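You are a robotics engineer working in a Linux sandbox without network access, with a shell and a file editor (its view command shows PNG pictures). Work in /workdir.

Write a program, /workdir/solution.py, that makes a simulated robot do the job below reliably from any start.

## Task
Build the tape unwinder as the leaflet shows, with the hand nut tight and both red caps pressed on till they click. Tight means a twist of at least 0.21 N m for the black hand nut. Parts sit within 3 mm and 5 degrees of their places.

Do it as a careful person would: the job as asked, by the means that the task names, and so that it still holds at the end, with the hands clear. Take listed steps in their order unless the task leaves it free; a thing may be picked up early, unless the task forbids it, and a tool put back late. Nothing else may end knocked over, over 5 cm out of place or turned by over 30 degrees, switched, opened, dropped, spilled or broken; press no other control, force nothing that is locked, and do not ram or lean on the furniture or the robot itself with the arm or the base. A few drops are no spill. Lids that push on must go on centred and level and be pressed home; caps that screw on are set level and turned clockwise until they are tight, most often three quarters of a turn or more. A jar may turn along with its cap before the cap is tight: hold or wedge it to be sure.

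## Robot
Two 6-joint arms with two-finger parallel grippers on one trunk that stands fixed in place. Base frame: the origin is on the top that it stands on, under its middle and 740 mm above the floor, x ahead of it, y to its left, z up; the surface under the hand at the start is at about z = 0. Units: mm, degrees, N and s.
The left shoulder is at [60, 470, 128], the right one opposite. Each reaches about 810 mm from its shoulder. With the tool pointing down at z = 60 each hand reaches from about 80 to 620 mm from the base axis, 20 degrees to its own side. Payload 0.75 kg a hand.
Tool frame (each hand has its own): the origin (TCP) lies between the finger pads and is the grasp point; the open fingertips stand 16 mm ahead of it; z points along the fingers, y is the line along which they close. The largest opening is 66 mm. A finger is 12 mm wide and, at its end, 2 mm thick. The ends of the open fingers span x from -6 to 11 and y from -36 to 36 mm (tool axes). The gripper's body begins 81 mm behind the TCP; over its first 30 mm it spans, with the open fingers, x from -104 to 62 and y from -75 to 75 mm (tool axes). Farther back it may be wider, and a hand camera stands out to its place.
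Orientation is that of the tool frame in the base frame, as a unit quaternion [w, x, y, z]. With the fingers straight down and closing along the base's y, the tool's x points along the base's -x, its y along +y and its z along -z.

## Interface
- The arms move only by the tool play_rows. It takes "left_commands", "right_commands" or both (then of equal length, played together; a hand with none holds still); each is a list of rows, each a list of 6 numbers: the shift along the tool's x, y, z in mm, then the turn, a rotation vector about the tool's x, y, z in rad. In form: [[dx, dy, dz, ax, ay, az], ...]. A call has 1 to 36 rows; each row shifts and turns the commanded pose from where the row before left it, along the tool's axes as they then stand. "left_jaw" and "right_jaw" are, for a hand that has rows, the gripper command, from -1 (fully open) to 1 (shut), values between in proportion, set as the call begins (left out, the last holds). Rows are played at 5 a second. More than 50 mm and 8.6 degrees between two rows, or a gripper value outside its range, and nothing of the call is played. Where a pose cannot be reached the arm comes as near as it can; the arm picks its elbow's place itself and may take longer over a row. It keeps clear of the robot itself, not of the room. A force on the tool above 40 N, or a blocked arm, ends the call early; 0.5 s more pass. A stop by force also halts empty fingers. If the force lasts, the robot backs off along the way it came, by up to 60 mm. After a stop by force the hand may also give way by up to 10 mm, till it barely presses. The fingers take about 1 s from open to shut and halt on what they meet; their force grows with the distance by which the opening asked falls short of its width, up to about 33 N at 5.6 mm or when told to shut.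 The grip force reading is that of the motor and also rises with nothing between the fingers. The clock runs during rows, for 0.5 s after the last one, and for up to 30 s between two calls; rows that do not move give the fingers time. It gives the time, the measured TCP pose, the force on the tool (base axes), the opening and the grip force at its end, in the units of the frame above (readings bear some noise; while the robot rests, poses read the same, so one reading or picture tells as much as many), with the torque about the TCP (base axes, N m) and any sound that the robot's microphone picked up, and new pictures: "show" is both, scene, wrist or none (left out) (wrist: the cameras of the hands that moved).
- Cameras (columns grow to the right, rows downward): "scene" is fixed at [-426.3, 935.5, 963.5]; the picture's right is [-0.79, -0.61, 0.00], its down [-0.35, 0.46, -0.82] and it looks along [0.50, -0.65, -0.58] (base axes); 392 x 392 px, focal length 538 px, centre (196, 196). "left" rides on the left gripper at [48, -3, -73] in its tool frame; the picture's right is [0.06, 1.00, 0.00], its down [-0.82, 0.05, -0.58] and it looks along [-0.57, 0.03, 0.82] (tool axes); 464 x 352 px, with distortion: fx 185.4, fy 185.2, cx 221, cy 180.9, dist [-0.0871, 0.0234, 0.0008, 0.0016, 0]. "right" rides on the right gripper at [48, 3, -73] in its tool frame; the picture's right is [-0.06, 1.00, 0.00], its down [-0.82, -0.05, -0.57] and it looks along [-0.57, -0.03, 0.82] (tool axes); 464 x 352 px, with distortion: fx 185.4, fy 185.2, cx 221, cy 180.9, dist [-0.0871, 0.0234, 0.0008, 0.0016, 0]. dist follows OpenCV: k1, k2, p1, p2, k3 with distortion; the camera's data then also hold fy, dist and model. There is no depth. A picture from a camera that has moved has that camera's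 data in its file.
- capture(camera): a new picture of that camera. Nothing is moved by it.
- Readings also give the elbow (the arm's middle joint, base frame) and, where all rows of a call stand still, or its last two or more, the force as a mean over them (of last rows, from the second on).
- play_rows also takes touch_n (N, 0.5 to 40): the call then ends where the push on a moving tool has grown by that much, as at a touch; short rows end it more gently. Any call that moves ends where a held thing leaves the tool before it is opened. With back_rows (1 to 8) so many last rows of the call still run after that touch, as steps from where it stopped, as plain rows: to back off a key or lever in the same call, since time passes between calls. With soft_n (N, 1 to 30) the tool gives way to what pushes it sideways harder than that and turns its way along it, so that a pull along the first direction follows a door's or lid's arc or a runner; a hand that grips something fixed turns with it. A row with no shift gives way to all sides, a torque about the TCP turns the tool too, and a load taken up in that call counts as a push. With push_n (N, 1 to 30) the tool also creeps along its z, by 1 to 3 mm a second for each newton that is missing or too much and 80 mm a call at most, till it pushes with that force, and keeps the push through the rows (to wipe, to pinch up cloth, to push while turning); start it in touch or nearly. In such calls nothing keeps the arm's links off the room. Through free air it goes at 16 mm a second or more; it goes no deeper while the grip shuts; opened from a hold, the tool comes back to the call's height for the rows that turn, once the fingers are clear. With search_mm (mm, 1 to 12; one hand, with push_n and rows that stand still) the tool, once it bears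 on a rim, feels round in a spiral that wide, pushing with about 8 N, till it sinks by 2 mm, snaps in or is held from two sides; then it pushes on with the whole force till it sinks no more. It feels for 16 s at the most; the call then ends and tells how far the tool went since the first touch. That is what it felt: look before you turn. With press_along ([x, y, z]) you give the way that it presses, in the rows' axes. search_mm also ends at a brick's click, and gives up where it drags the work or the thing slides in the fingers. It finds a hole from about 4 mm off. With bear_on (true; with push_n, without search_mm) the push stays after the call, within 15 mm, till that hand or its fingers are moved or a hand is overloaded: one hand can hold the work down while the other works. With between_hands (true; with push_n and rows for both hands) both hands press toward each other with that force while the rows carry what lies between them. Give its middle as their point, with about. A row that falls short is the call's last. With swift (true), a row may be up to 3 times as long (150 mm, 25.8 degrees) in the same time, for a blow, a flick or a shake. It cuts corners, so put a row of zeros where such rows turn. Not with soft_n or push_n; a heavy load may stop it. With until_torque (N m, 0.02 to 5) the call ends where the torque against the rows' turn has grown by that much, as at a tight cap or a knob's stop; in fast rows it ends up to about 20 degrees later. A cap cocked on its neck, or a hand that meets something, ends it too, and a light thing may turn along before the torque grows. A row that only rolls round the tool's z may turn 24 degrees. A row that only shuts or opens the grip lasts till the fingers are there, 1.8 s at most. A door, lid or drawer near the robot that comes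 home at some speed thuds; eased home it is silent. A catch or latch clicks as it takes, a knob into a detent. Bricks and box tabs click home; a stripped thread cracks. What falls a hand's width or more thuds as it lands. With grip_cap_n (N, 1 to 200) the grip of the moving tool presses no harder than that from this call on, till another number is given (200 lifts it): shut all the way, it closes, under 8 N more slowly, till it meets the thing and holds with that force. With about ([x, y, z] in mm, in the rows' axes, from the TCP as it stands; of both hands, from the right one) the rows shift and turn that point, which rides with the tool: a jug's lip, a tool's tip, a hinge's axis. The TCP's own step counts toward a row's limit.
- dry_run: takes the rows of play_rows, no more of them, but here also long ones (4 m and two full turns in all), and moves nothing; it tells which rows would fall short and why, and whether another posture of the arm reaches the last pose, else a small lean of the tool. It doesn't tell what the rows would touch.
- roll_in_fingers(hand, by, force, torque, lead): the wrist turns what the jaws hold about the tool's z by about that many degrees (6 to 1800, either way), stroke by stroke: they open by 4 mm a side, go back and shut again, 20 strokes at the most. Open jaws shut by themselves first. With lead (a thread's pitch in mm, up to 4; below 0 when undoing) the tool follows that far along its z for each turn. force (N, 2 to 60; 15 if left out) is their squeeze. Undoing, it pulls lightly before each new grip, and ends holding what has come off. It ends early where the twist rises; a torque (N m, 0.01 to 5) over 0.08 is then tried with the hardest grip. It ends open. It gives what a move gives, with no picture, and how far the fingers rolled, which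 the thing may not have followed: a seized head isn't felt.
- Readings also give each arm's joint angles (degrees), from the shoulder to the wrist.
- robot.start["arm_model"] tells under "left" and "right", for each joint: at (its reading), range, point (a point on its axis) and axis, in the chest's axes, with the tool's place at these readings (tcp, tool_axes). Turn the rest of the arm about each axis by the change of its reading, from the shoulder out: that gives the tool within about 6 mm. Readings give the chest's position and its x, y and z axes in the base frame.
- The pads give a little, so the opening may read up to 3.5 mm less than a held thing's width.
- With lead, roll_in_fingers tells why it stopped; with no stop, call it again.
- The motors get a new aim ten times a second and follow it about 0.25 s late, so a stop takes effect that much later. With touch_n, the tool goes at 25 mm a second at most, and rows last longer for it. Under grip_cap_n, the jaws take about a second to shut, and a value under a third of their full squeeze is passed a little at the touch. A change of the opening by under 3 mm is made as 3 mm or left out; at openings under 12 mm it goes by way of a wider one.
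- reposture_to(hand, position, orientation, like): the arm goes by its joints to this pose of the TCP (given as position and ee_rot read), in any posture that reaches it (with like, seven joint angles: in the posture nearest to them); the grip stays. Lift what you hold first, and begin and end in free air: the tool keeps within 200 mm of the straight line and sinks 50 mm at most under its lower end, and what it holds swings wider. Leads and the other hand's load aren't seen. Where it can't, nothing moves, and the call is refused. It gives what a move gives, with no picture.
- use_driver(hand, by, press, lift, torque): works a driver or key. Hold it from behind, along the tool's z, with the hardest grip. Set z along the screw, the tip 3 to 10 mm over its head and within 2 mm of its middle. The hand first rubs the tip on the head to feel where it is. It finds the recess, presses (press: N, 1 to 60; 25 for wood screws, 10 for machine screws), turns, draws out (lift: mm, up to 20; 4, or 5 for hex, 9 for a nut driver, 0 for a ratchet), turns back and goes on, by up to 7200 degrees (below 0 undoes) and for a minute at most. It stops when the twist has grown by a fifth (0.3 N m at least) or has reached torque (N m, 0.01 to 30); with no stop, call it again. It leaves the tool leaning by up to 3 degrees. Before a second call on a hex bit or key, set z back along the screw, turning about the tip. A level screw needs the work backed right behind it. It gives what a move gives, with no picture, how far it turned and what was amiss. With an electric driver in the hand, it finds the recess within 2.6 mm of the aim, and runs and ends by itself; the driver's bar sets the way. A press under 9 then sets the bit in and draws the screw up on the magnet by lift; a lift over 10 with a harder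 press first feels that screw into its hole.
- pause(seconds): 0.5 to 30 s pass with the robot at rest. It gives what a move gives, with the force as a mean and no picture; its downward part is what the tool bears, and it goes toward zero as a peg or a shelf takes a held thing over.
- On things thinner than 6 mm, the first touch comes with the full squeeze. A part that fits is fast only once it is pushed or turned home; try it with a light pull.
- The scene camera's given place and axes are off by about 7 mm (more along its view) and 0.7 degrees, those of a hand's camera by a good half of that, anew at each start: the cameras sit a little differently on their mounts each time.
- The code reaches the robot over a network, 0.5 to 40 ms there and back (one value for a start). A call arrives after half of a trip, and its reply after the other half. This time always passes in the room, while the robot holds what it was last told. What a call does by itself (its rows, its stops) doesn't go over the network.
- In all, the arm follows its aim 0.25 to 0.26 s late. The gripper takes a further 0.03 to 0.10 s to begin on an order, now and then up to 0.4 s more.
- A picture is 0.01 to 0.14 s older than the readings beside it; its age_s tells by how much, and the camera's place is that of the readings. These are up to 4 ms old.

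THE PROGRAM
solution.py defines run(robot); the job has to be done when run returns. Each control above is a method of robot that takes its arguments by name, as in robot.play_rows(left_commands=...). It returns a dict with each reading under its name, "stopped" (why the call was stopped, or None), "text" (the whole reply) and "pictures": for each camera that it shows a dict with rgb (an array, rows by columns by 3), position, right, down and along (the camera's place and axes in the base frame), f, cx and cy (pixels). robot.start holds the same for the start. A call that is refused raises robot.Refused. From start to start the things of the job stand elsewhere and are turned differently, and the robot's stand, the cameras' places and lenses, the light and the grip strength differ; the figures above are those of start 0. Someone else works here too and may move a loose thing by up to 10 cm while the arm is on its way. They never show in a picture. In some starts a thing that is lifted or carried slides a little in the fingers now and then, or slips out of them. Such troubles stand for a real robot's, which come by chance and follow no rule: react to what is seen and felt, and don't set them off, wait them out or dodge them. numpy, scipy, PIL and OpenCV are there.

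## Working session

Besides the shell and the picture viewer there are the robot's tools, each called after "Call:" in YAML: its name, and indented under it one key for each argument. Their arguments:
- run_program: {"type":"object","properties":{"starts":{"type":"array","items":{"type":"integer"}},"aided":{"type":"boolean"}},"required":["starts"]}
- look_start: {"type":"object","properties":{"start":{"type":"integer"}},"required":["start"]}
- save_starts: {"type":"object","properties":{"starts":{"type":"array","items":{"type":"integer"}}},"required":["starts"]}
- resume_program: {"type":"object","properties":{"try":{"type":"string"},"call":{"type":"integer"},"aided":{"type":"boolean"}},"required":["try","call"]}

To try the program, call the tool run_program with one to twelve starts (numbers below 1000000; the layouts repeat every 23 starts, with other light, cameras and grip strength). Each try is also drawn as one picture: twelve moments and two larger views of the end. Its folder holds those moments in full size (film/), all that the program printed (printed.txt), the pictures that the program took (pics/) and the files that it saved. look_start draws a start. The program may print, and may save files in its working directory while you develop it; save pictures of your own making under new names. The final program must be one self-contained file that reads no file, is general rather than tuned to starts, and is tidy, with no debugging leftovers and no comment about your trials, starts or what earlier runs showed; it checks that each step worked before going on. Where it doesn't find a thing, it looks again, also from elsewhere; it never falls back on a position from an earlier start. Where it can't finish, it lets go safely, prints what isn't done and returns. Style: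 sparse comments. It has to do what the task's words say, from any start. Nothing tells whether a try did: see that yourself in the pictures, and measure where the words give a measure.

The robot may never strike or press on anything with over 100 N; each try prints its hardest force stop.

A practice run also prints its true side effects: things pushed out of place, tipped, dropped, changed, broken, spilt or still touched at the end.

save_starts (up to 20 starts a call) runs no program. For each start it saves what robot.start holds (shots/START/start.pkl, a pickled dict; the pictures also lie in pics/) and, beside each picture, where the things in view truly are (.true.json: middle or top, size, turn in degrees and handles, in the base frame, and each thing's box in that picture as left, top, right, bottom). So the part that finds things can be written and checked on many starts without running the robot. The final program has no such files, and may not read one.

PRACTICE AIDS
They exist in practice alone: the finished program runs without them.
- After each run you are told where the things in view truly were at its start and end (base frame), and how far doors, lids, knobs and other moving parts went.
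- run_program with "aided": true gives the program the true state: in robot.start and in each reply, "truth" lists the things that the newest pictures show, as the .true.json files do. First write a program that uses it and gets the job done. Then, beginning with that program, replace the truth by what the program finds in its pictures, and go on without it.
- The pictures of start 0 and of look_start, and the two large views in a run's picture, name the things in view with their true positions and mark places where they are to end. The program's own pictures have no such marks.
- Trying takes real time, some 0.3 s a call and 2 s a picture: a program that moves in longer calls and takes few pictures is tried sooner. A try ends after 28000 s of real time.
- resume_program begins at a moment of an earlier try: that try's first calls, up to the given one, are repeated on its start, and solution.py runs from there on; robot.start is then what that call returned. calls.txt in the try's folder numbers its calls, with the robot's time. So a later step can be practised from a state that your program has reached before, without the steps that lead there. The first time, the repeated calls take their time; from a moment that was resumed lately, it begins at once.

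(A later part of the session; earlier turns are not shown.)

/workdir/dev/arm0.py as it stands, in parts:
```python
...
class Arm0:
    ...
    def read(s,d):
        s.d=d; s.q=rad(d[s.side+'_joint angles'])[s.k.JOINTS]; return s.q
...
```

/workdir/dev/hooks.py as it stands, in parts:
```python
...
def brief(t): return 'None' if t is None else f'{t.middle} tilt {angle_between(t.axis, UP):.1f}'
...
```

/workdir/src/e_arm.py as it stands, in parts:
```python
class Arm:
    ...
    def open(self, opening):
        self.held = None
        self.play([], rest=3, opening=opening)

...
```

Call:
run_program:
  starts: [100,101,102,103,104,105,106,107,108,109,110,111]
  aided: true

```text
start 100: the program ran to its end; ended at 2776 s after 986 calls; force stops 0; side effects: none; picture: runs/019_start100/film.png
truly, at the start (base frame, mm): unwinder base middle [289.0, -51.0, 55.0], turned -91.0 degrees; cork brake ring middle [402.0, 137.0, 14.0], turned -129.0 degrees; blue flange middle [187.0, 291.0, 21.0], turned 23.0 degrees; film roll middle [373.0, 368.0, 23.0], turned 33.0 degrees; black flange middle [280.0, -366.0, 21.0], turned -91.0 degrees; spacer collar middle [212.0, 407.0, 14.0], turned 172.0 degrees; guide roller middle [426.0, 68.0, 16.0], turned 141.0 degrees; guide roller middle [410.0, -138.0, 16.0], turned -179.0 degrees; black hand nut middle [156.0, -142.0, 9.0], turned -172.0 degrees; post cap middle [219.0, -535.0, 16.0], turned -132.0 degrees; post cap middle [268.0, -481.0, 16.0], turned -89.0 degrees; roller kit board middle [336.0, -410.0, 4.0], turned -89.0 degrees; flange kit board middle [319.0, 268.0, 4.0], turned -90.0 degrees; leaflet middle [587.0, -99.0, 133.0], turned -88.0 degrees
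truly, at the end (base frame, mm): unwinder base middle [289.0, -51.0, 55.0], turned -91.0 degrees; blue flange middle [290.0, -11.0, 42.0], turned -42.0 degrees; film roll middle [290.0, -11.0, 47.0], turned -29.0 degrees; black flange middle [290.0, -11.0, 70.0], turned -45.0 degrees; guide roller middle [426.0, 68.0, 16.0], turned 141.0 degrees; guide roller middle [410.0, -138.0, 16.0], turned -179.0 degrees; black hand nut middle [290.0, -11.0, 103.0], turned 161.0 degrees; post cap middle [219.0, -535.0, 16.0], turned -132.0 degrees; post cap middle [268.0, -481.0, 16.0], turned -89.0 degrees; roller kit board middle [336.0, -410.0, 4.0], turned -89.0 degrees; flange kit board middle [319.0, 268.0, 4.0], turned -90.0 degrees; anti-static t-shirt middle [602.0, 372.0, 44.0], its own corners (two of the hem, then the upper outer ends) [[508.0, 364.0, 4.0], [613.0, 392.0, 2.0], [521.0, 243.0, 12.0], [532.0, 432.0, 1.0]], the middle of its top edge [712.0, 340.0, 5.0], 12% lying open
Stopped at the hand nut: the hand has strayed from the hand nut. Not done: hand nut, guide roller, guide roller, red cap, red cap

start 101: the program ran to its end; ended at 1559 s after 571 calls; force stops 0; side effects: none; picture: runs/019_start101/film.png
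truly, at the start (base frame, mm): unwinder base middle [290.0, 22.0, 55.0], turned -90.0 degrees; cork brake ring middle [205.0, 369.0, 14.0], turned 107.0 degrees; blue flange middle [254.0, 228.0, 22.0], turned 84.0 degrees; film roll middle [336.0, 489.0, 23.0], turned 9.0 degrees; black flange middle [392.0, -253.0, 21.0], turned 83.0 degrees; spacer collar middle [398.0, 133.0, 6.0], turned -7.0 degrees; guide roller middle [218.0, -207.0, 24.0], turned -87.0 degrees; guide roller middle [324.0, -110.0, 13.0], turned 179.0 degrees; black hand nut middle [451.0, 29.0, 9.0], turned -100.0 degrees; post cap middle [429.0, -385.0, 16.0], turned -57.0 degrees; post cap middle [264.0, -340.0, 16.0], turned -93.0 degrees; roller kit board middle [338.0, -274.0, 4.0], turned -93.0 degrees; leaflet middle [600.0, 30.0, 133.0], turned -90.0 degrees; flange kit board middle [332.0, 352.0, 4.0], turned -78.0 degrees
truly, at the end (base frame, mm): unwinder base middle [290.0, 22.0, 55.0], turned -90.0 degrees; blue flange middle [290.0, 62.0, 41.0], turned 68.0 degrees; film roll middle [290.0, 62.0, 47.0], turned 39.0 degrees; black flange middle [290.0, 63.0, 69.0], turned 117.0 degrees; spacer collar middle [290.0, 63.0, 88.0], turned -23.0 degrees; guide roller middle [258.0, -52.0, 32.0], turned -19.0 degrees; guide roller middle [321.0, -53.0, 32.0], turned -7.0 degrees; black hand nut middle [290.0, 62.0, 103.0], turned -80.0 degrees; post cap middle [258.0, -53.0, 57.0], turned 28.0 degrees; flange kit board middle [332.0, 352.0, 4.0], turned -78.0 degrees; roller kit board middle [338.0, -274.0, 4.0], turned -93.0 degrees; anti-static t-shirt middle [602.0, 472.0, 44.0], its own corners (two of the hem, then the upper outer ends) [[508.0, 464.0, 4.0], [613.0, 492.0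, 2.0], [521.0, 343.0, 12.0], [532.0, 532.0, 1.0]], the middle of its top edge [712.0, 440.0, 5.0], 12% lying open

start 102: the program ran to its end; ended at 1391 s after 533 calls; force stops 0; side effects: none; picture: runs/019_start102/film.png
truly, at the start (base frame, mm): unwinder base middle [203.0, 59.0, 55.0], turned -77.0 degrees; cork brake ring middle [199.0, 569.0, 6.0], turned -168.0 degrees; blue flange middle [171.0, 284.0, 22.0], turned -21.0 degrees; film roll middle [373.0, 474.0, 23.0], turned 19.0 degrees; black flange middle [349.0, -409.0, 21.0], turned 45.0 degrees; spacer collar middle [336.0, 321.0, 14.0], turned -70.0 degrees; guide roller middle [372.0, -212.0, 24.0], turned -22.0 degrees; guide roller middle [174.0, -142.0, 24.0], turned -41.0 degrees; black hand nut middle [365.0, -48.0, 9.0], turned -7.0 degrees; post cap middle [504.0, -157.0, 8.0], turned 84.0 degrees; post cap middle [202.0, -329.0, 16.0], turned -95.0 degrees; leaflet middle [561.0, 100.0, 133.0], turned -89.0 degrees; roller kit board middle [277.0, -265.0, 4.0], turned -95.0 degrees; flange kit board middle [296.0, 375.0, 4.0], turned -90.0 degrees
truly, at the end (base frame, mm): unwinder base middle [203.0, 59.0, 55.0], turned -77.0 degrees; blue flange middle [194.0, 98.0, 41.0], turned -36.0 degrees; film roll middle [194.0, 98.0, 47.0], turned -85.0 degrees; black flange middle [194.0, 98.0, 69.0], turned 106.0 degrees; spacer collar middle [194.0, 97.0, 88.0], turned -111.0 degrees; guide roller middle [189.0, -22.0, 32.0], turned 54.0 degrees; guide roller middle [252.0, -7.0, 32.0], turned -41.0 degrees; black hand nut middle [194.0, 98.0, 103.0], turned -11.0 degrees; post cap middle [190.0, -21.0, 57.0], turned -81.0 degrees; post cap middle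 [252.0, -6.0, 57.0], turned -66.0 degrees; flange kit board middle [296.0, 375.0, 4.0], turned -90.0 degrees; anti-static t-shirt middle [552.0, 522.0, 44.0], its own corners (two of the hem, then the upper outer ends) [[458.0, 514.0, 4.0], [563.0, 542.0, 2.0], [471.0, 393.0, 12.0], [482.0, 582.0, 1.0]], the middle of its top edge [662.0, 490.0, 5.0], 12% lying open; roller kit board middle [277.0, -265.0, 4.0], turned -95.0 degrees

start 103: the program ran to its end; ended at 1717 s after 605 calls; force stops 0; side effects: none; picture: runs/019_start103/film.png
truly, at the start (base frame, mm): unwinder base middle [280.0, 16.0, 55.0], turned -97.0 degrees; cork brake ring middle [201.0, 395.0, 13.0], turned 35.0 degrees; blue flange middle [401.0, 217.0, 22.0], turned 10.0 degrees; film roll middle [418.0, 465.0, 23.0], turned 140.0 degrees; black flange middle [447.0, -315.0, 21.0], turned 143.0 degrees; spacer collar middle [183.0, 514.0, 6.0], turned -139.0 degrees; guide roller middle [226.0, -160.0, 24.0], turned 172.0 degrees; guide roller middle [457.0, 33.0, 16.0], turned -150.0 degrees; black hand nut middle [358.0, -143.0, 17.0], turned 117.0 degrees; post cap middle [389.0, -482.0, 8.0], turned 84.0 degrees; post cap middle [275.0, -350.0, 16.0], turned -90.0 degrees; roller kit board middle [345.0, -280.0, 4.0], turned -90.0 degrees; leaflet middle [609.0, 39.0, 133.0], turned -90.0 degrees; flange kit board middle [332.0, 331.0, 4.0], turned -94.0 degrees
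truly, at the end (base frame, mm): unwinder base middle [280.0, 16.0, 55.0], turned -97.0 degrees; blue flange middle [285.0, 56.0, 41.0], turned -22.0 degrees; film roll middle [285.0, 55.0, 47.0], turned 163.0 degrees; black flange middle [286.0, 55.0, 69.0], turned -170.0 degrees; guide roller middle [238.0, -54.0, 32.0], turned -119.0 degrees; guide roller middle [302.0, -63.0, 32.0], turned -90.0 degrees; black hand nut middle [285.0, 55.0, 103.0], turned 59.0 degrees; post cap middle [239.0, -54.0, 57.0], turned 158.0 degrees; post cap middle [302.0, -63.0, 57.0], turned -113.0 degrees; flange kit board middle [332.0, 331.0, 4.0], turned -94.0 degrees; roller kit board middle [345.0, -281.0, 4.0], turned -90.0 degrees; anti-static t-shirt middle [602.0, 472.0, 44.0], its own corners (two of the hem, then the upper outer ends) [[508.0, 464.0, 4.0], [613.0, 492.0, 2.0], [521.0, 343.0, 12.0], [532.0, 532.0, 1.0]], the middle of its top edge [712.0, 440.0, 5.0], 12% lying open

start 104: the program ran to its end; ended at 2254 s after 632 calls; force stops 0; side effects: none; picture: runs/019_start104/film.png
truly, at the start (base frame, mm): unwinder base middle [275.0, 92.0, 55.0], turned -95.0 degrees; cork brake ring middle [254.0, 494.0, 14.0], turned -95.0 degrees; blue flange middle [213.0, 316.0, 21.0], turned -155.0 degrees; film roll middle [380.0, 544.0, 21.0], turned 24.0 degrees; black flange middle [463.0, -296.0, 19.0], turned 34.0 degrees; spacer collar middle [392.0, 190.0, 6.0], turned -72.0 degrees; guide roller middle [239.0, -159.0, 24.0], turned 23.0 degrees; guide roller middle [286.0, -78.0, 13.0], turned -178.0 degrees; black hand nut middle [380.0, -46.0, 9.0], turned 110.0 degrees; post cap middle [185.0, -312.0, 9.0], turned -95.0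 degrees; post cap middle [253.0, -314.0, 16.0], turned -92.0 degrees; roller kit board middle [326.0, -247.0, 4.0], turned -92.0 degrees; leaflet middle [614.0, 97.0, 133.0], turned -90.0 degrees; flange kit board middle [345.0, 390.0, 4.0], turned -90.0 degrees
truly, at the end (base frame, mm): unwinder base middle [275.0, 92.0, 55.0], turned -95.0 degrees; blue flange middle [278.0, 132.0, 42.0], turned 145.0 degrees; film roll middle [278.0, 132.0, 47.0], turned -112.0 degrees; black flange middle [278.0, 132.0, 70.0], turned 107.0 degrees; spacer collar middle [278.0, 132.0, 88.0], turned -131.0 degrees; guide roller middle [239.0, -159.0, 24.0], turned 23.0 degrees; guide roller middle [286.0, -78.0, 13.0], turned -178.0 degrees; black hand nut middle [278.0, 133.0, 103.0], turned -58.0 degrees; post cap middle [253.0, -314.0, 16.0], turned -92.0 degrees; flange kit board middle [345.0, 390.0, 4.0], turned -90.0 degrees; roller kit board middle [326.0, -247.0, 4.0], turned -92.0 degrees; anti-static t-shirt middle [602.0, 522.0, 44.0], its own corners (two of the hem, then the upper outer ends) [[508.0, 514.0, 4.0], [613.0, 542.0, 2.0], [521.0, 393.0, 12.0], [532.0, 582.0, 1.0]], the middle of its top edge [712.0, 490.0, 5.0], 12% lying open
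Stopped at the hand nut: the hand nut was not found. Not done: hand nut, guide roller, guide roller, red cap, red cap

start 105: the program ran to its end; ended at 2270 s after 807 calls; force stops 0; side effects: w post cap0 on the floor; picture: runs/019_start105/film.png
truly, at the start (base frame, mm): unwinder base middle [266.0, -36.0, 55.0], turned -89.0 degrees; cork brake ring middle [87.0, 268.0, 6.0], turned 88.0 degrees; blue flange middle [246.0, 158.0, 22.0], turned 100.0 degrees; film roll middle [338.0, 399.0, 21.0], turned -112.0 degrees; black flange middle [454.0, -454.0, 20.0], turned -159.0 degrees; spacer collar middle [441.0, 43.0, 6.0], turned 116.0 degrees; guide roller middle [305.0, -189.0, 16.0], turned -19.0 degrees; guide roller middle [460.0, -84.0, 16.0], turned -118.0 degrees; black hand nut middle [367.0, -65.0, 9.0], turned 101.0 degrees; post cap middle [177.0, -524.0, 8.0], turned -131.0 degrees; post cap middle [250.0, -439.0, 16.0], turned -93.0 degrees; roller kit board middle [324.0, -373.0, 4.0], turned -93.0 degrees; flange kit board middle [345.0, 240.0, 4.0], turned -90.0 degrees; anti-static t-shirt middle [602.0, 372.0, 44.0], its own corners (two of the hem, then the upper outer ends) [[508.0, 364.0, 4.0], [613.0, 392.0, 2.0], [521.0, 243.0, 12.0], [532.0, 432.0, 1.0]], the middle of its top edge [712.0, 340.0, 5.0], 12% lying open
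truly, at the end (base frame, mm): unwinder base middle [266.0, -36.0, 55.0], turned -89.0 degrees; blue flange middle [266.0, 3.0, 41.0], turned 41.0 degrees; film roll middle [266.0, 3.0, 47.0], turned -81.0 degrees; black flange middle [266.0, 3.0, 69.0], turned -85.0 degrees; guide roller middle [300.0, -111.0, 32.0], turned -18.0 degrees; guide roller middle [235.0, -112.0, 32.0], turned -148.0 degrees; black hand nut middle [266.0, 4.0, 103.0], turned 105.0 degrees; post cap middle [299.0, -111.0, 57.0], turned -38.0 degrees; roller kit board middle [324.0, -373.0, 4.0], turned -93.0 degrees; flange kit board middle [345.0, 240.0, 4.0], turned -90.0 degrees; anti-static t-shirt middle [602.0, 372.0, 44.0], its own corners (two of the hem, then the upper outer ends) [[508.0, 364.0, 4.0], [613.0, 392.0, 2.0], [521.0, 243.0, 12.0], [532.0, 432.0, 1.0]], the middle of its top edge [712.0, 340.0, 5.0], 12% lying open
truly, parts that move: packing bench bag drawer slides from 0 (shut) to 356 (open) mm: 0 at the start, 0 to 0 on the way, 0 at the end
Stopped at the red cap: the red cap was not found. Not done: red cap

start 106: the program ran to its end; ended at 2016 s after 681 calls; force stops 0; side effects: none; picture: runs/019_start106/film.png
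truly, at the start (base frame, mm): unwinder base middle [256.0, 68.0, 55.0], turned -93.0 degrees; cork brake ring middle [381.0, 221.0, 11.0], turned -76.0 degrees; blue flange middle [221.0, 268.0, 22.0], turned 95.0 degrees; film roll middle [362.0, 446.0, 23.0], turned -89.0 degrees; black flange middle [344.0, -388.0, 21.0], turned 48.0 degrees; spacer collar middle [309.0, 554.0, 6.0], turned -74.0 degrees; guide roller middle [407.0, 48.0, 16.0], turned -102.0 degrees; guide roller middle [122.0, -37.0, 16.0], turned 128.0 degrees; black hand nut middle [358.0, -128.0, 17.0], turned 161.0 degrees; post cap middle [462.0, -210.0, 8.0], turned 84.0 degrees; post cap middle [202.0, -320.0, 16.0], turned -94.0 degrees; roller kit board middle [277.0, -255.0, 4.0], turned -94.0 degrees; leaflet middle [550.0, 77.0, 133.0], turned -90.0 degrees; flange kit board middle [301.0, 375.0, 4.0], turned -89.0 degrees
truly, at the end (base frame, mm): unwinder base middle [256.0, 68.0, 55.0], turned -93.0 degrees; blue flange middle [258.0, 108.0, 41.0], turned 82.0 degrees; film roll middle [258.0, 109.0, 47.0], turned -76.0 degrees; black flange middle [258.0, 109.0, 69.0], turned 124.0 degrees; guide roller middle [284.0, -7.0, 32.0], turned 158.0 degrees; guide roller middle [220.0, -5.0, 32.0], turned 143.0 degrees; black hand nut middle [258.0, 108.0, 103.0], turned 57.0 degrees; post cap middle [284.0, -8.0, 57.0], turned 174.0 degrees; post cap middle [221.0, -5.0, 57.0], turned -65.0 degrees; flange kit board middle [301.0, 375.0, 4.0], turned -89.0 degrees; anti-static t-shirt middle [552.0, 522.0, 44.0], its own corners (two of the hem, then the upper outer ends) [[458.0, 514.0, 4.0], [563.0, 542.0, 2.0], [471.0, 393.0, 12.0], [482.0, 582.0, 1.0]], the middle of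 its top edge [662.0, 490.0, 5.0], 12% lying open; roller kit board middle [277.0, -255.0, 4.0], turned -94.0 degrees
truly, parts that move: packing bench bag drawer slides from 0 (shut) to 356 (open) mm: 0 at the start, 0 to 0 on the way, 0 at the end

start 107: the program ran to its end; ended at 1498 s after 538 calls; force stops 0; side effects: none; picture: runs/019_start107/film.png
truly, at the start (base frame, mm): unwinder base middle [302.0, 64.0, 55.0], turned -85.0 degrees; cork brake ring middle [173.0, 372.0, 6.0], turned -105.0 degrees; blue flange middle [396.0, 277.0, 22.0], turned -98.0 degrees; film roll middle [373.0, 486.0, 23.0], turned -175.0 degrees; black flange middle [323.0, -387.0, 17.0], turned -170.0 degrees; spacer collar middle [427.0, 137.0, 6.0], turned 49.0 degrees; guide roller middle [279.0, -90.0, 24.0], turned 38.0 degrees; guide roller middle [171.0, -159.0, 13.0], turned 93.0 degrees; black hand nut middle [450.0, -4.0, 9.0], turned -117.0 degrees; post cap middle [520.0, -142.0, 8.0], turned 114.0 degrees; post cap middle [262.0, -292.0, 16.0], turned -90.0 degrees; roller kit board middle [332.0, -222.0, 4.0], turned -90.0 degrees; leaflet middle [605.0, 115.0, 133.0], turned -87.0 degrees; flange kit board middle [345.0, 390.0, 4.0], turned -90.0 degrees
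truly, at the end (base frame, mm): unwinder base middle [302.0, 64.0, 55.0], turned -85.0 degrees; blue flange middle [298.0, 105.0, 41.0], turned -134.0 degrees; film roll middle [298.0, 105.0, 47.0], turned 125.0 degrees; black flange middle [298.0, 104.0, 69.0], turned -4.0 degrees; spacer collar middle [298.0, 104.0, 88.0], turned 64.0 degrees; guide roller middle [341.0, -8.0, 32.0], turned 32.0 degrees; guide roller middle [277.0, -13.0, 32.0], turned -172.0 degrees; black hand nut middle [298.0, 104.0, 103.0], turned -121.0 degrees; post cap middle [341.0, -7.0, 57.0], turned 172.0 degrees; post cap middle [277.0, -13.0, 57.0], turned -1.0 degrees; flange kit board middle [345.0, 390.0, 4.0], turned -90.0 degrees; roller kit board middle [332.0, -222.0, 4.0], turned -90.0 degrees; anti-static t-shirt middle [602.0, 522.0, 44.0], its own corners (two of the hem, then the upper outer ends) [[508.0, 514.0, 4.0], [613.0, 542.0, 2.0], [521.0, 393.0, 12.0], [532.0, 582.0, 1.0]], the middle of its top edge [712.0, 490.0, 5.0], 12% lying open

start 108: the program ran to its end; ended at 1558 s after 568 calls; force stops 0; side effects: none; picture: runs/019_start108/film.png
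truly, at the start (base frame, mm): unwinder base middle [321.0, -93.0, 55.0], turned -84.0 degrees; cork brake ring middle [439.0, 222.0, 14.0], turned -168.0 degrees; blue flange middle [141.0, 227.0, 14.0], turned 11.0 degrees; film roll middle [424.0, 387.0, 22.0], turned 77.0 degrees; black flange middle [376.0, -540.0, 20.0], turned 113.0 degrees; spacer collar middle [199.0, 408.0, 6.0], turned 93.0 degrees; guide roller middle [214.0, 51.0, 16.0], turned -55.0 degrees; guide roller middle [227.0, -305.0, 24.0], turned -54.0 degrees; black hand nut middle [361.0, -297.0, 17.0], turned -45.0 degrees; post cap middle [480.0, -369.0, 8.0], turned 178.0 degrees; post cap middle [251.0, -467.0, 16.0], turned -90.0 degrees; roller kit board middle [321.0, -396.0, 4.0], turned -90.0 degrees; flange kit board middle [346.0, 233.0, 4.0], turned -89.0 degrees; anti-static t-shirt middle [602.0, 372.0, 44.0], its own corners (two of the hem, then the upper outer ends) [[508.0, 364.0, 4.0], [613.0, 392.0, 2.0], [521.0, 243.0, 12.0], [532.0, 432.0, 1.0]], the middle of its top edge [712.0, 340.0, 5.0], 12% lying open
truly, at the end (base frame, mm): unwinder base middle [321.0, -93.0, 55.0], turned -84.0 degrees; blue flange middle [317.0, -54.0, 41.0], turned 25.0 degrees; film roll middle [316.0, -54.0, 47.0], turned 4.0 degrees; black flange middle [316.0, -54.0, 69.0], turned -104.0 degrees; spacer collar middle [316.0, -53.0, 88.0], turned -84.0 degrees; guide roller middle [361.0, -164.0, 32.0], turned -56.0 degrees; guide roller middle [297.0, -172.0, 32.0], turned -126.0 degrees; black hand nut middle [317.0, -54.0, 103.0], turned -24.0 degrees; post cap middle [298.0, -171.0, 57.0], turned -37.0 degrees; post cap middle [361.0, -164.0, 57.0], turned -76.0 degrees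; roller kit board middle [321.0, -396.0, 4.0], turned -90.0 degrees; flange kit board middle [346.0, 233.0, 4.0], turned -89.0 degrees; anti-static t-shirt middle [602.0, 372.0, 44.0], its own corners (two of the hem, then the upper outer ends) [[508.0, 364.0, 4.0], [613.0, 392.0, 2.0], [521.0, 243.0, 12.0], [532.0, 432.0, 1.0]], the middle of its top edge [712.0, 340.0, 5.0], 12% lying open

start 109: the program ran to its end; ended at 1328 s after 508 calls; force stops 0; side effects: none; picture: runs/019_start109/film.png
truly, at the start (base frame, mm): unwinder base middle [269.0, -54.0, 55.0], turned -93.0 degrees; cork brake ring middle [152.0, 333.0, 6.0], turned -97.0 degrees; blue flange middle [324.0, 177.0, 22.0], turned 61.0 degrees; film roll middle [384.0, 365.0, 23.0], turned 11.0 degrees; black flange middle [424.0, -429.0, 21.0], turned 70.0 degrees; spacer collar middle [183.0, 111.0, 6.0], turned 48.0 degrees; guide roller middle [285.0, -294.0, 24.0], turned -141.0 degrees; guide roller middle [450.0, 30.0, 16.0], turned 135.0 degrees; black hand nut middle [455.0, -92.0, 9.0], turned -22.0 degrees; post cap middle [210.0, -587.0, 8.0], turned 23.0 degrees; post cap middle [256.0, -433.0, 16.0], turned -94.0 degrees; roller kit board middle [331.0, -369.0, 4.0], turned -94.0 degrees; flange kit board middle [351.0, 259.0, 4.0], turned -89.0 degrees; anti-static t-shirt middle [602.0, 373.0, 44.0], its own corners (two of the hem, then the upper outer ends) [[508.0, 364.0, 4.0], [613.0, 392.0, 2.0], [521.0, 243.0, 12.0], [532.0, 432.0, 1.0]], the middle of its top edge [712.0, 340.0, 5.0], 12% lying open
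truly, at the end (base frame, mm): unwinder base middle [269.0, -54.0, 55.0], turned -93.0 degrees; blue flange middle [271.0, -13.0, 41.0], turned 46.0 degrees; film roll middle [270.0, -13.0, 47.0], turned -62.0 degrees; black flange middle [271.0, -13.0, 69.0], turned 130.0 degrees; spacer collar middle [270.0, -13.0, 88.0], turned 47.0 degrees; guide roller middle [297.0, -130.0, 32.0], turned -124.0 degrees; guide roller middle [233.0, -127.0, 32.0], turned 131.0 degrees; black hand nut middle [271.0, -14.0, 103.0], turned -166.0 degrees; post cap middle [233.0, -127.0, 57.0], turned -172.0 degrees; post cap middle [297.0, -130.0, 57.0], turned -64.0 degrees; roller kit board middle [331.0, -369.0, 4.0], turned -94.0 degrees; flange kit board middle [351.0, 259.0, 4.0], turned -89.0 degrees; anti-static t-shirt middle [602.0, 373.0, 44.0], its own corners (two of the hem, then the upper outer ends) [[508.0, 364.0, 4.0], [613.0, 392.0, 2.0], [521.0, 243.0, 12.0], [532.0, 432.0, 1.0]], the middle of its top edge [712.0, 340.0, 5.0], 12% lying open

start 110: the program ran to its end; ended at 1425 s after 530 calls; force stops 0; side effects: none; picture: runs/019_start110/film.png
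truly, at the start (base frame, mm): unwinder base middle [252.0, 44.0, 55.0], turned -115.0 degrees; cork brake ring middle [212.0, 396.0, 14.0], turned -171.0 degrees; blue flange middle [219.0, 266.0, 22.0], turned -152.0 degrees; film roll middle [363.0, 446.0, 23.0], turned 116.0 degrees; black flange middle [407.0, -289.0, 21.0], turned 9.0 degrees; spacer collar middle [373.0, 269.0, 14.0], turned 60.0 degrees; guide roller middle [404.0, -98.0, 16.0], turned 86.0 degrees; guide roller middle [284.0, -107.0, 13.0], turned 178.0 degrees; black hand nut middle [421.0, -50.0, 9.0], turned 3.0 degrees; post cap middle [272.0, -493.0, 8.0], turned -107.0 degrees; post cap middle [269.0, -349.0, 16.0], turned -89.0 degrees; roller kit board middle [338.0, -278.0, 4.0], turned -89.0 degrees; leaflet middle [599.0, 70.0, 133.0], turned -89.0 degrees; flange kit board middle [324.0, 339.0, 4.0], turned -89.0 degrees
truly, at the end (base frame, mm): unwinder base middle [252.0, 44.0, 55.0], turned -115.0 degrees; blue flange middle [269.0, 80.0, 41.0], turned -166.0 degrees; film roll middle [268.0, 81.0, 47.0], turned 27.0 degrees; black flange middle [269.0, 81.0, 69.0], turned 34.0 degrees; guide roller middle [191.0, -11.0, 32.0], turned 115.0 degrees; guide roller middle [249.0, -37.0, 32.0], turned -167.0 degrees; black hand nut middle [269.0, 81.0, 103.0], turned 6.0 degrees; post cap middle [192.0, -10.0, 57.0], turned -17.0 degrees; post cap middle [250.0, -37.0, 57.0], turned 5.0 degrees; flange kit board middle [324.0, 339.0, 4.0], turned -89.0 degrees; roller kit board middle [338.0, -278.0, 4.0], turned -89.0 degrees; anti-static t-shirt middle [602.0, 472.0, 44.0], its own corners (two of the hem, then the upper outer ends) [[508.0, 464.0, 4.0], [613.0, 492.0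, 2.0], [521.0, 343.0, 12.0], [532.0, 532.0, 1.0]], the middle of its top edge [712.0, 440.0, 5.0], 12% lying open

start 111: the program ran to its end; ended at 2341 s after 572 calls; force stops 0; side effects: none; picture: runs/019_start111/film.png
truly, at the start (base frame, mm): unwinder base middle [294.0, 58.0, 55.0], turned -82.0 degrees; cork brake ring middle [236.0, 482.0, 14.0], turned 101.0 degrees; blue flange middle [213.0, 274.0, 22.0], turned 86.0 degrees; film roll middle [364.0, 518.0, 23.0], turned 154.0 degrees; black flange middle [458.0, -289.0, 20.0], turned 40.0 degrees; spacer collar middle [420.0, 358.0, 14.0], turned 97.0 degrees; guide roller middle [296.0, -164.0, 24.0], turned -158.0 degrees; guide roller middle [372.0, -184.0, 24.0], turned -76.0 degrees; black hand nut middle [121.0, -39.0, 9.0], turned -62.0 degrees; post cap middle [333.0, -364.0, 16.0], turned 180.0 degrees; post cap middle [270.0, -379.0, 16.0], turned -73.0 degrees; roller kit board middle [316.0, -291.0, 4.0], turned -73.0 degrees; leaflet middle [603.0, 39.0, 133.0], turned -89.0 degrees; flange kit board middle [315.0, 364.0, 4.0], turned -81.0 degrees
truly, at the end (base frame, mm): unwinder base middle [294.0, 58.0, 55.0], turned -82.0 degrees; blue flange middle [288.0, 98.0, 42.0], turned 71.0 degrees; film roll middle [289.0, 98.0, 47.0], turned 77.0 degrees; black flange middle [289.0, 97.0, 70.0], turned 85.0 degrees; spacer collar middle [493.0, 226.0, 12.0], turned 1.0 degrees; guide roller middle [296.0, -164.0, 24.0], turned -158.0 degrees; guide roller middle [372.0, -184.0, 24.0], turned -76.0 degrees; black hand nut middle [121.0, -39.0, 9.0], turned -62.0 degrees; post cap middle [333.0, -364.0, 16.0], turned 180.0 degrees; post cap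 middle [270.0, -379.0, 16.0], turned -73.0 degrees; flange kit board middle [315.0, 364.0, 4.0], turned -81.0 degrees; roller kit board middle [316.0, -291.0, 4.0], turned -73.0 degrees; anti-static t-shirt middle [601.0, 481.0, 39.0], its own corners (two of the hem, then the upper outer ends) [[507.0, 463.0, 4.0], [613.0, 492.0, 2.0], [525.0, 339.0, 12.0], [532.0, 532.0, 1.0]], the middle of its top edge [713.0, 440.0, 5.0], 14% lying open
truly, parts that move: packing bench bag drawer slides from 0 (shut) to 356 (open) mm: 0 at the start, 0 to 0 on the way, 0 at the end
Stopped at the spacer collar: there is no way to take the spacer collar. Not done: spacer collar, hand nut, guide roller, guide roller, red cap, red cap
```

```bash
cd /workdir && python3 - <<'E'
s=open('dev/brief.py').read(); print(s)
E
python3 dev/brief.py '019_*' | cut -c1-1100; grep -H INJECTED runs/019_*/log.txt | cut -c10-120
```

```text
import sys,re,glob
for pat in sys.argv[1:]:
  for r in sorted(glob.glob('/workdir/runs/'+pat)):
    out=''; L=open(r+'/log.txt').read().split('\n'); base=[]
    for l in L:
        n=l[:4].strip(); t=l[4:].strip()
        if t.startswith('====='): out+=f" |{n} "+re.sub(r'^===== (\w+) (\w+).*',lambda m:m[2] if m[1] in('red','hand','guide') else m[1],t)
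        elif t.startswith('TROUBLE'): out+=f" !{n}[{t[11:]}]"
        elif t.startswith(('STOPPED','REFUSED')): out+=f" !{n}[{t[:60]}]"
        elif t.startswith('SEEK'): out+=' '+t.split(']')[0]+']'
        elif t.startswith('HEARD'): out+=f" <{t[6:]}>"
        elif t.startswith('pick'):
            m=re.match(r'pick (\w)\w+ cost ([\d.]+) hold pitch (\d+) tool tilt (\d+)',t); out+=f" {m[1].upper()}"+(f"p{m[3]}" if m[3]!='0' else '')+(f"t{m[4]}" if int(m[4])>9 else '')
        elif t.startswith('lower gap'):
            g=float(re.match(r'lower gap ([-\d.]+)',t)[1]); f=max([int(x) for x in re.findall(r'f(-?\d+)',t)]+[0])
            if g>2.5 or f>15: out+=f" g{g:.0f}f{f}@{n}"
        elif t.startswith('inspect'):
            m=re.match(r'inspect \(array\(\[(.*?)\]\).*score ([\d.]+)',t)
            out+=f" z{float(m[1].split(',')[2]):.1f}" if m else ' zNone'
        elif t.startswith('survey'): out+=' SURVEY'
        elif t.startswith('set_down'): out+=' SETDOWN'
        elif t.startswith('hold'):
            m=re.search(r'moved \[(.*?)\] ([\d.]+) score ([\d.]+)>([\d.]+)',t); d=sum(float(x)**2 for x in m[1].split())**.5
            if d>2.5 or float(m[2])>4: out+=f" slid{d:.0f}/{float(m[2]):.0f}@{n}"
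            if float(m[4])<0.3: out+=f" LOW{m[4]}@{n}"
        elif t.startswith('base'):
            m=re.search(r'score ([\d.]+) n (\d+)',t)
            if int(m[2])>300: base.append(float(m[1]))
        elif t.startswith(('tighten','press')):
            if 'False' in t: out+=' '+t
        elif t.startswith('END'): out+=f' |{n} {t}'
        elif 'Traceback' in t: out+=' CRASH'
    print(r.split('/')[-1],f'base{sum(base)/max(1,len(base)):.2f}',out)

019_start100 base0.60  |0 cork SURVEY L !50[settle the cork ring slipped out of the fingers] zNone R !95[STOPPED stopped in row 4 (right hand): the force on the tool] z0.1 |100 blue L !136[STOPPED stopped in row 4 (left hand): the force on the tool ] z0.1 |142 film L !180[STOPPED stopped in row 2 (left hand): the force on the tool ] z0.4 |186 black R !216[STOPPED stopped in row 1 (right hand): the force on the tool] z-0.3 |221 spacer Lp15t15 !234[travel the spacer collar slipped out of the fingers] zNone Lp15t16 slid3/2@249 !267[STOPPED stopped in row 6 (left hand): the force on the tool ] z0.3 |273 nut R !285[travel the hand nut slipped out of the fingers] zNone R !311[STOPPED stopped in row 9 (right hand): the force on the tool] z-4.1 !331[tighten the hand has strayed from the hand nut] z-3.5 !348[tighten the hand has strayed from the hand nut] z-3.4 !364[tighten the hand has strayed from the hand nut] z-3.4 !382[tighten the hand has strayed from the hand nut] SURVEY z-2.9 tighten -> False z-2.5 tighten -> False zNone !569[locate the hand nut was not found] SURVEY z-3.4 !607[tighte
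019_start101 base0.55  |0 cork SURVEY L !72[STOPPED stopped in row 3 (left hand): the force on the tool ] z-0.8 |77 blue L !111[STOPPED stopped in row 3 (left hand): the force on the tool ] z-1.0 |116 film L !149[STOPPED stopped in row 3 (left hand): the force on the tool ] z-0.5 |154 black Rp15t15 g34f13@185 !186[STOPPED stopped in row 3 (right hand): it sank and bears aga] SEEK [-3.0, -1.4, -15.6] SEEK [0.2, 0.1, -0.8] slid3/8@189 !190[STOPPED stopped in row 3 (right hand): the force on the tool] z-0.3 |196 spacer L !232[STOPPED stopped in row 4 (left hand): the force on the tool ] z-0.2 |237 nut Lp15t15 !258[STOPPED stopped in row 4 (left hand): the force on the tool ] z8.0 z0.7 |327 roller Rp52t40 !358[STOPPED stopped in row 3 (right hand): the force on the tool] z0.9 |363 roller R !378[settle the guide roller slipped out of the fingers] zNone !383[locate the guide roller was not found] SURVEY zNone Rp90t15 !427[STOPPED stopped in row 3 (right hand): the force on the tool] SETDOWN zNone Rp40t49 !466[STOPPED stopped in row 3 (right hand): the force on the tool] z0.2 |471 cap R !49
019_start102 base0.59  |0 cork SURVEY Lp15t15 !68[STOPPED stopped in row 3 (left hand): the force on the tool ] z-0.5 |73 blue L !103[STOPPED stopped in row 3 (left hand): the force on the tool ] z-0.7 |108 film L !140[STOPPED stopped in row 3 (left hand): the force on the tool ] z-0.4 |144 black Rp15t15 g33f13@171 !172[STOPPED stopped in row 3 (right hand): it sank and bears aga] SEEK [-0.3, -1.4, -33.3] !174[STOPPED stopped in row 3 (right hand): the force on the tool] z-0.8 |180 spacer L !196[settle the spacer collar slipped out of the fingers] z-0.1 |198 nut Rp15t15 !227[STOPPED stopped in row 3 (right hand): the force on the tool] z8.2 z0.5 |290 roller R !317[STOPPED stopped in row 3 (right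 hand): the force on the tool] z0.4 |322 roller R !336[travel the guide roller slipped out of the fingers] zNone R !371[STOPPED stopped in row 3 (right hand): the force on the tool] z0.4 |376 cap Rp30t30 !388[travel the red cap slipped out of the fingers] zNone R !424[STOPPED stopped in row 4 (right hand): the force on the tool] z1.3 <snap> z-0.1 |440 cap !440[locate the red cap was not found]
019_start103 base0.55  |0 cork SURVEY Lp30t15 !42[pick the cork ring has been moved] Lp15t15 !82[STOPPED stopped in row 3 (left hand): the force on the tool ] z-0.3 |87 blue L !100[travel the blue flange slipped out of the fingers] z-0.3 |102 film L !114[travel the film roll slipped out of the fingers] zNone L !146[STOPPED stopped in row 3 (left hand): the force on the tool ] z-0.1 |151 black Rp15t15 !165[travel the black flange slipped out of the fingers] zNone Rp15t15 g28f13@192 SEEK [-0.6, -1.5, 0.1] !195[STOPPED stopped in row 3 (right hand): the force on the tool] z-0.6 |201 spacer Lp30t30 slid3/6@215 !216[travel the spacer collar slipped out of the fingers] zNone Lp15t15 !243[STOPPED stopped in row 3 (left hand): the force on the tool ] z-0.0 |247 nut Rp15t15 !269[STOPPED stopped in row 3 (right hand): the force on the tool] z8.2 z0.7 |328 roller R !344[settle the guide roller slipped out of the fingers] zNone Rp90t15 g2f16@367 !368[STOPPED stopped in row 3 (right hand): the force on the tool] SETDOWN zNone Lp15t15 slid2/6@397 !412[STOPPED stopped in row 3 (left hand): the forc
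019_start104 base0.61  |0 cork SURVEY L !70[STOPPED stopped in row 3 (left hand): the force on the tool ] z-0.7 |75 blue L !105[STOPPED stopped in row 3 (left hand): the force on the tool ] z-0.8 |110 film L !149[STOPPED stopped in row 3 (left hand): the force on the tool ] z-0.7 |154 black Rp30t18 slid6/2@169 !170[settle the black flange slipped out of the fingers] z-0.5 |173 spacer L !198[STOPPED stopped in row 4 (left hand): the force on the tool ] z-0.3 |203 nut Lp15t15 !220[settle the hand nut slipped out of the fingers] zNone L zNone !256[locate the hand nut was not found] SURVEY z-4.1 !295[tighten the hand has strayed from the hand nut] z-2.3 tighten -> False zNone !379[locate the hand nut was not found] SURVEY z-3.3 !419[tighten the hand has strayed from the hand nut] z-5.4 !436[tighten the hand has strayed from the hand nut] z-5.4 !454[tighten the hand has strayed from the hand nut] z-4.9 !472[tighten the hand has strayed from the hand nut] zNone !486[locate the hand nut was not found] SURVEY zNone !522[locate the hand nut was not found] SURVEY zNone !546[locate the hand nut
019_start105 base0.53  |0 cork SURVEY L g3f17@77 !78[STOPPED stopped in row 3 (left hand): the force on the tool ] z-0.4 |83 blue L !96[travel the blue flange slipped out of the fingers] zNone L !132[STOPPED stopped in row 3 (left hand): the force on the tool ] z-0.3 |137 film L !182[STOPPED stopped in row 3 (left hand): the force on the tool ] z0.3 |187 black Rt13 !226[STOPPED stopped in row 3 (right hand): the force on the tool] z-0.3 |232 spacer L !259[STOPPED stopped in row 2 (left hand): the force on the tool ] z0.2 |264 nut R !280[settle the hand nut slipped out of the fingers] z8.4 z1.2 |343 roller R !360[settle the guide roller slipped out of the fingers] z1.1 |362 roller R !396[STOPPED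 stopped in row 3 (right hand): the force on the tool] z-0.0 |401 cap R !428[STOPPED stopped in row 5 (right hand): the force on the tool] z1.3 <snap> z0.1 |446 cap !446[locate the red cap was not found] SURVEY Rp15t18 slid2/5@480 <thud, thud, thud, thud> !481[travel the red cap slipped out of the fingers] zNone !486[locate the red cap was not found] SURVEY zNone !510[locate the red cap was not
019_start106 base0.53  |0 cork SURVEY Lt12 !72[STOPPED stopped in row 2 (left hand): the force on the tool ] z-0.2 |77 blue L !106[STOPPED stopped in row 3 (left hand): the force on the tool ] z-0.7 |111 film L !125[travel the film roll slipped out of the fingers] zNone L !140[STOPPED stopped in row 6 (left hand): the held thing left th] !140[travel the film roll slipped out of the fingers] zNone !145[locate the film roll was not found] SURVEY zNone L !205[STOPPED stopped in row 4 (left hand): the force on the tool ] z0.1 |210 black Rp30t30 !223[STOPPED stopped in row 7 (right hand): the held thing left t] !223[shift the black flange slipped out of the fingers] Rp30t30 g34f14@253 !254[STOPPED stopped in row 3 (right hand): it sank and bears aga] SEEK [-0.3, -1.6, -34.1] !256[STOPPED stopped in row 3 (right hand): the force on the tool] z-0.7 |262 spacer L !278[settle the spacer collar slipped out of the fingers] z-0.0 |280 nut Lp30t30 !297[settle the hand nut slipped out of the fingers] zNone Lp15t15 slid4/7@316 slid2/5@319 slid8/5@321 LOW0.26@326 !329[STOPPED stopped in row 5 (left 
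019_start107 base0.56  |0 cork SURVEY Lp15t15 g72f17@60 !61[STOPPED stopped in row 3 (left hand): it sank and bears agai] SEEK [-0.4, 0.4, -73.7] !63[STOPPED stopped in row 4 (left hand): the force on the tool ] z-0.5 |68 blue L g3f22@98 SEEK [0.1, 1.3, -0.4] slid3/2@100 !101[STOPPED stopped in row 3 (left hand): the force on the tool ] z-0.9 |106 film L !136[STOPPED stopped in row 1 (left hand): the force on the tool ] z-0.5 |141 black Rp30t22 slid3/1@153 g35f14@162 !163[STOPPED stopped in row 3 (right hand): it sank and bears aga] SEEK [-1.1, -2.9, -34.6] !165[STOPPED stopped in row 4 (right hand): the force on the tool] z-1.1 |171 spacer L !197[STOPPED stopped in row 3 (left hand): the force on the tool ] z-0.1 |202 nut Lp15t15 !227[STOPPED stopped in row 2 (left hand): the force on the tool ] z8.2 z0.6 |289 roller R !306[settle the guide roller slipped out of the fingers] z-0.1 |308 roller Rp40t48 !331[STOPPED stopped in row 4 (right hand): the force on the tool] z-0.2 |336 cap Rp15t15 !352[settle the red cap slipped out of the fingers] zNone Rp15t15 !384[STOPPED stopped in row 4
019_start108 base0.56  |0 cork SURVEY Lp15t15 !69[STOPPED stopped in row 3 (left hand): the force on the tool ] z-0.0 |75 blue Lp15t15 !108[STOPPED stopped in row 3 (left hand): the force on the tool ] z0.7 |114 film L !155[STOPPED stopped in row 3 (left hand): the force on the tool ] z-0.3 |161 black Rt13 !188[STOPPED stopped in row 2 (right hand): the force on the tool] z-1.0 |193 spacer Lp15t15 slid3/2@206 !207[travel the spacer collar slipped out of the fingers] zNone Lp15t15 !236[STOPPED stopped in row 2 (left hand): the force on the tool ] z-0.1 |241 nut R !264[STOPPED stopped in row 3 (right hand): the force on the tool] z8.0 z0.1 |323 roller R !338[settle the guide roller slipped out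 of the fingers] zNone Rp90 !363[STOPPED stopped in row 3 (right hand): the force on the tool] SETDOWN zNone R !404[STOPPED stopped in row 3 (right hand): the force on the tool] z0.2 |409 roller Rp40t50 !436[STOPPED stopped in row 3 (right hand): the force on the tool] z0.3 |441 cap R !453[travel the red cap slipped out of the fingers] zNone Rp135t43 !479[STOPPED stopped in row 3 (right hand): the
019_start109 base0.59  |0 cork SURVEY Lp15t15 !70[STOPPED stopped in row 3 (left hand): the force on the tool ] z-0.2 |76 blue L !110[STOPPED stopped in row 2 (left hand): the force on the tool ] z-0.2 |116 film L !131[travel the film roll slipped out of the fingers] zNone L !170[STOPPED stopped in row 3 (left hand): the force on the tool ] z-0.1 |176 black R !203[STOPPED stopped in row 4 (right hand): the force on the tool] z-0.3 |208 spacer L !235[STOPPED stopped in row 5 (left hand): the force on the tool ] z0.2 |240 nut R g1f16@261 !262[STOPPED stopped in row 3 (right hand): the force on the tool] z8.3 z0.8 |319 roller R !335[travel the guide roller slipped out of the fingers] zNone R !363[STOPPED stopped in row 3 (right hand): the force on the tool] z1.2 |368 roller Rp30t30 !399[STOPPED stopped in row 2 (right hand): the force on the tool] z1.1 |403 cap R !426[STOPPED stopped in row 3 (right hand): the force on the tool] z2.2 <snap> z0.8 |443 cap !443[locate the red cap was not found] SURVEY R !488[STOPPED stopped in row 3 (right hand): the force on the tool] z1.8 <snap> z0.5 |5
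019_start110 base0.55  |0 cork SURVEY L g72f16@63 !64[STOPPED stopped in row 3 (left hand): it sank and bears agai] SEEK [-0.4, 1.6, -72.8] !66[STOPPED stopped in row 3 (left hand): the force on the tool ] z-0.9 |71 blue L !101[STOPPED stopped in row 3 (left hand): the force on the tool ] z-1.1 |106 film L !138[STOPPED stopped in row 3 (left hand): the force on the tool ] z-0.4 |143 black Rp15t15 !160[settle the black flange slipped out of the fingers] z-0.6 |163 spacer L !170[pick the spacer collar has been moved] L !198[STOPPED stopped in row 4 (left hand): the force on the tool ] z-0.2 |203 nut Rp15t15 !234[STOPPED stopped in row 3 (right hand): the force on the tool] z7.9 z0.5 |292 roller Rp52t38 !306[travel the guide roller slipped out of the fingers] zNone L !337[STOPPED stopped in row 3 (left hand): the force on the tool ] z1.1 |343 roller R !372[STOPPED stopped in row 2 (right hand): the force on the tool] z0.9 |377 cap R !393[settle the red cap slipped out of the fingers] zNone Rp90t15 g2f16@410 !412[pick the red cap was not gripped] zNone Rp90t15 g2f16@425 slid6/3@429 !434[
019_start111 base0.58  |0 cork SURVEY L !71[STOPPED stopped in row 3 (left hand): the force on the tool ] z-0.4 |76 blue L !106[STOPPED stopped in row 3 (left hand): the force on the tool ] z-0.6 |111 film L slid6/0@128 !145[STOPPED stopped in row 2 (left hand): the force on the tool ] z-0.3 |150 black Rp30t18 g34f14@173 !174[STOPPED stopped in row 3 (right hand): it sank and bears aga] SEEK [0.1, -1.9, -34.0] !176[STOPPED stopped in row 3 (right hand): the force on the tool] z-0.8 |182 spacer L !196[travel the spacer collar slipped out of the fingers] zNone !211[locate the spacer collar was not found] SURVEY zNone zNone Lp30t45 !257[pick the spacer collar has been moved] zNone Lp30t45 !265[pick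 the spacer collar has been moved] zNone !279[locate the spacer collar was not found] SURVEY zNone !309[locate the spacer collar was not found] SURVEY zNone zNone !357[locate the spacer collar was not found] SURVEY zNone Rp52 !399[pick the spacer collar has been moved] zNone !418[locate the spacer collar was not found] SURVEY zNone !455[locate the spacer collar was not found] SURVEY zNone !486
start100/log.txt:  50      INJECTED DROP at [295.5, -10.2, 143.2] width 0.0
start100/log.txt: 234      INJECTED DROP at [319.2, 76.4, 141.4] width 0.0
start100/log.txt: 285      INJECTED DROP at [157.6, -152.1, 102.5] width 0.0
start101/log.txt: 378      INJECTED DROP at [249.7, -47.4, 115.8] width 0.0
start101/log.txt: 525      INJECTED DROP at [425.3, -384.9, 67.2] width 0.0
start102/log.txt: 196      INJECTED DROP at [199.5, 105.5, 143.3] width 0.0
start102/log.txt: 336      INJECTED DROP at [362.1, -191.9, 108.7] width 0.0
start102/log.txt: 388      INJECTED DROP at [255.4, -16.8, 95.7] width 0.0
start103/log.txt: 100      INJECTED DROP at [289.0, 54.0, 169.7] width 0.0
start103/log.txt: 114      INJECTED DROP at [382.8, 432.4, 102.6] width 0.0
start103/log.txt: 165      INJECTED DROP at [440.5, -318.9, 78.4] width 0.0
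start103/log.txt: 216      INJECTED DROP at [232.0, 512.1, 141.0] width 0.0
start103/log.txt: 344      INJECTED DROP at [312.3, -62.7, 107.9] width 0.0
start103/log.txt: 429      INJECTED DROP at [302.1, -140.8, 112.7] width 0.0
start103/log.txt: 484      INJECTED DROP at [307.9, -65.7, 87.3] width 0.0
start104/log.txt: 170      INJECTED DROP at [273.3, 134.9, 151.6] width 0.0
start104/log.txt: 220      INJECTED DROP at [280.4, 135.5, 143.5] width 0.0
start105/log.txt:  96      INJECTED DROP at [239.4, 157.6, 143.1] width 0.0
start105/log.txt: 280      INJECTED DROP at [273.3, 1.3, 134.9] width 0.0
start105/log.txt: 360      INJECTED DROP at [299.9, -111.3, 90.2] width 0.0
start105/log.txt: 481      INJECTED DROP at [193.9, -516.9, 231.0] width 0.0
start106/log.txt: 125      INJECTED DROP at [305.8, 189.9, 160.7] width 0.0
start106/log.txt: 278      INJECTED DROP at [261.3, 110.8, 149.5] width 0.0
start106/log.txt: 297      INJECTED DROP at [261.4, 117.4, 152.4] width 0.0
start106/log.txt: 508      INJECTED DROP at [287.5, -5.5, 104.3] width 0.0
start106/log.txt: 614      INJECTED DROP at [286.5, -4.9, 108.0] width 0.0
start107/log.txt: 306      INJECTED DROP at [351.3, -13.4, 102.7] width 0.0
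start107/log.txt: 352      INJECTED DROP at [348.8, -8.4, 92.5] width 0.0
start107/log.txt: 412      INJECTED DROP at [290.2, -79.4, 107.0] width 0.0
start108/log.txt: 207      INJECTED DROP at [198.2, 406.6, 111.7] width 0.0
start108/log.txt: 338      INJECTED DROP at [375.5, -167.5, 109.4] width 0.0
start108/log.txt: 453      INJECTED DROP at [477.9, -373.4, 59.1] width 0.0
start109/log.txt: 131      INJECTED DROP at [357.9, 327.3, 82.7] width 0.0
start109/log.txt: 335      INJECTED DROP at [251.1, -342.7, 81.7] width 0.0
start110/log.txt: 160      INJECTED DROP at [264.6, 84.1, 144.7] width 0.0
start110/log.txt: 306      INJECTED DROP at [252.6, -41.8, 137.1] width 0.0
start110/log.txt: 393      INJECTED DROP at [249.7, -30.2, 95.2] width 0.0
start111/log.txt: 196      INJECTED DROP at [333.8, 147.1, 147.0] width 0.0
```

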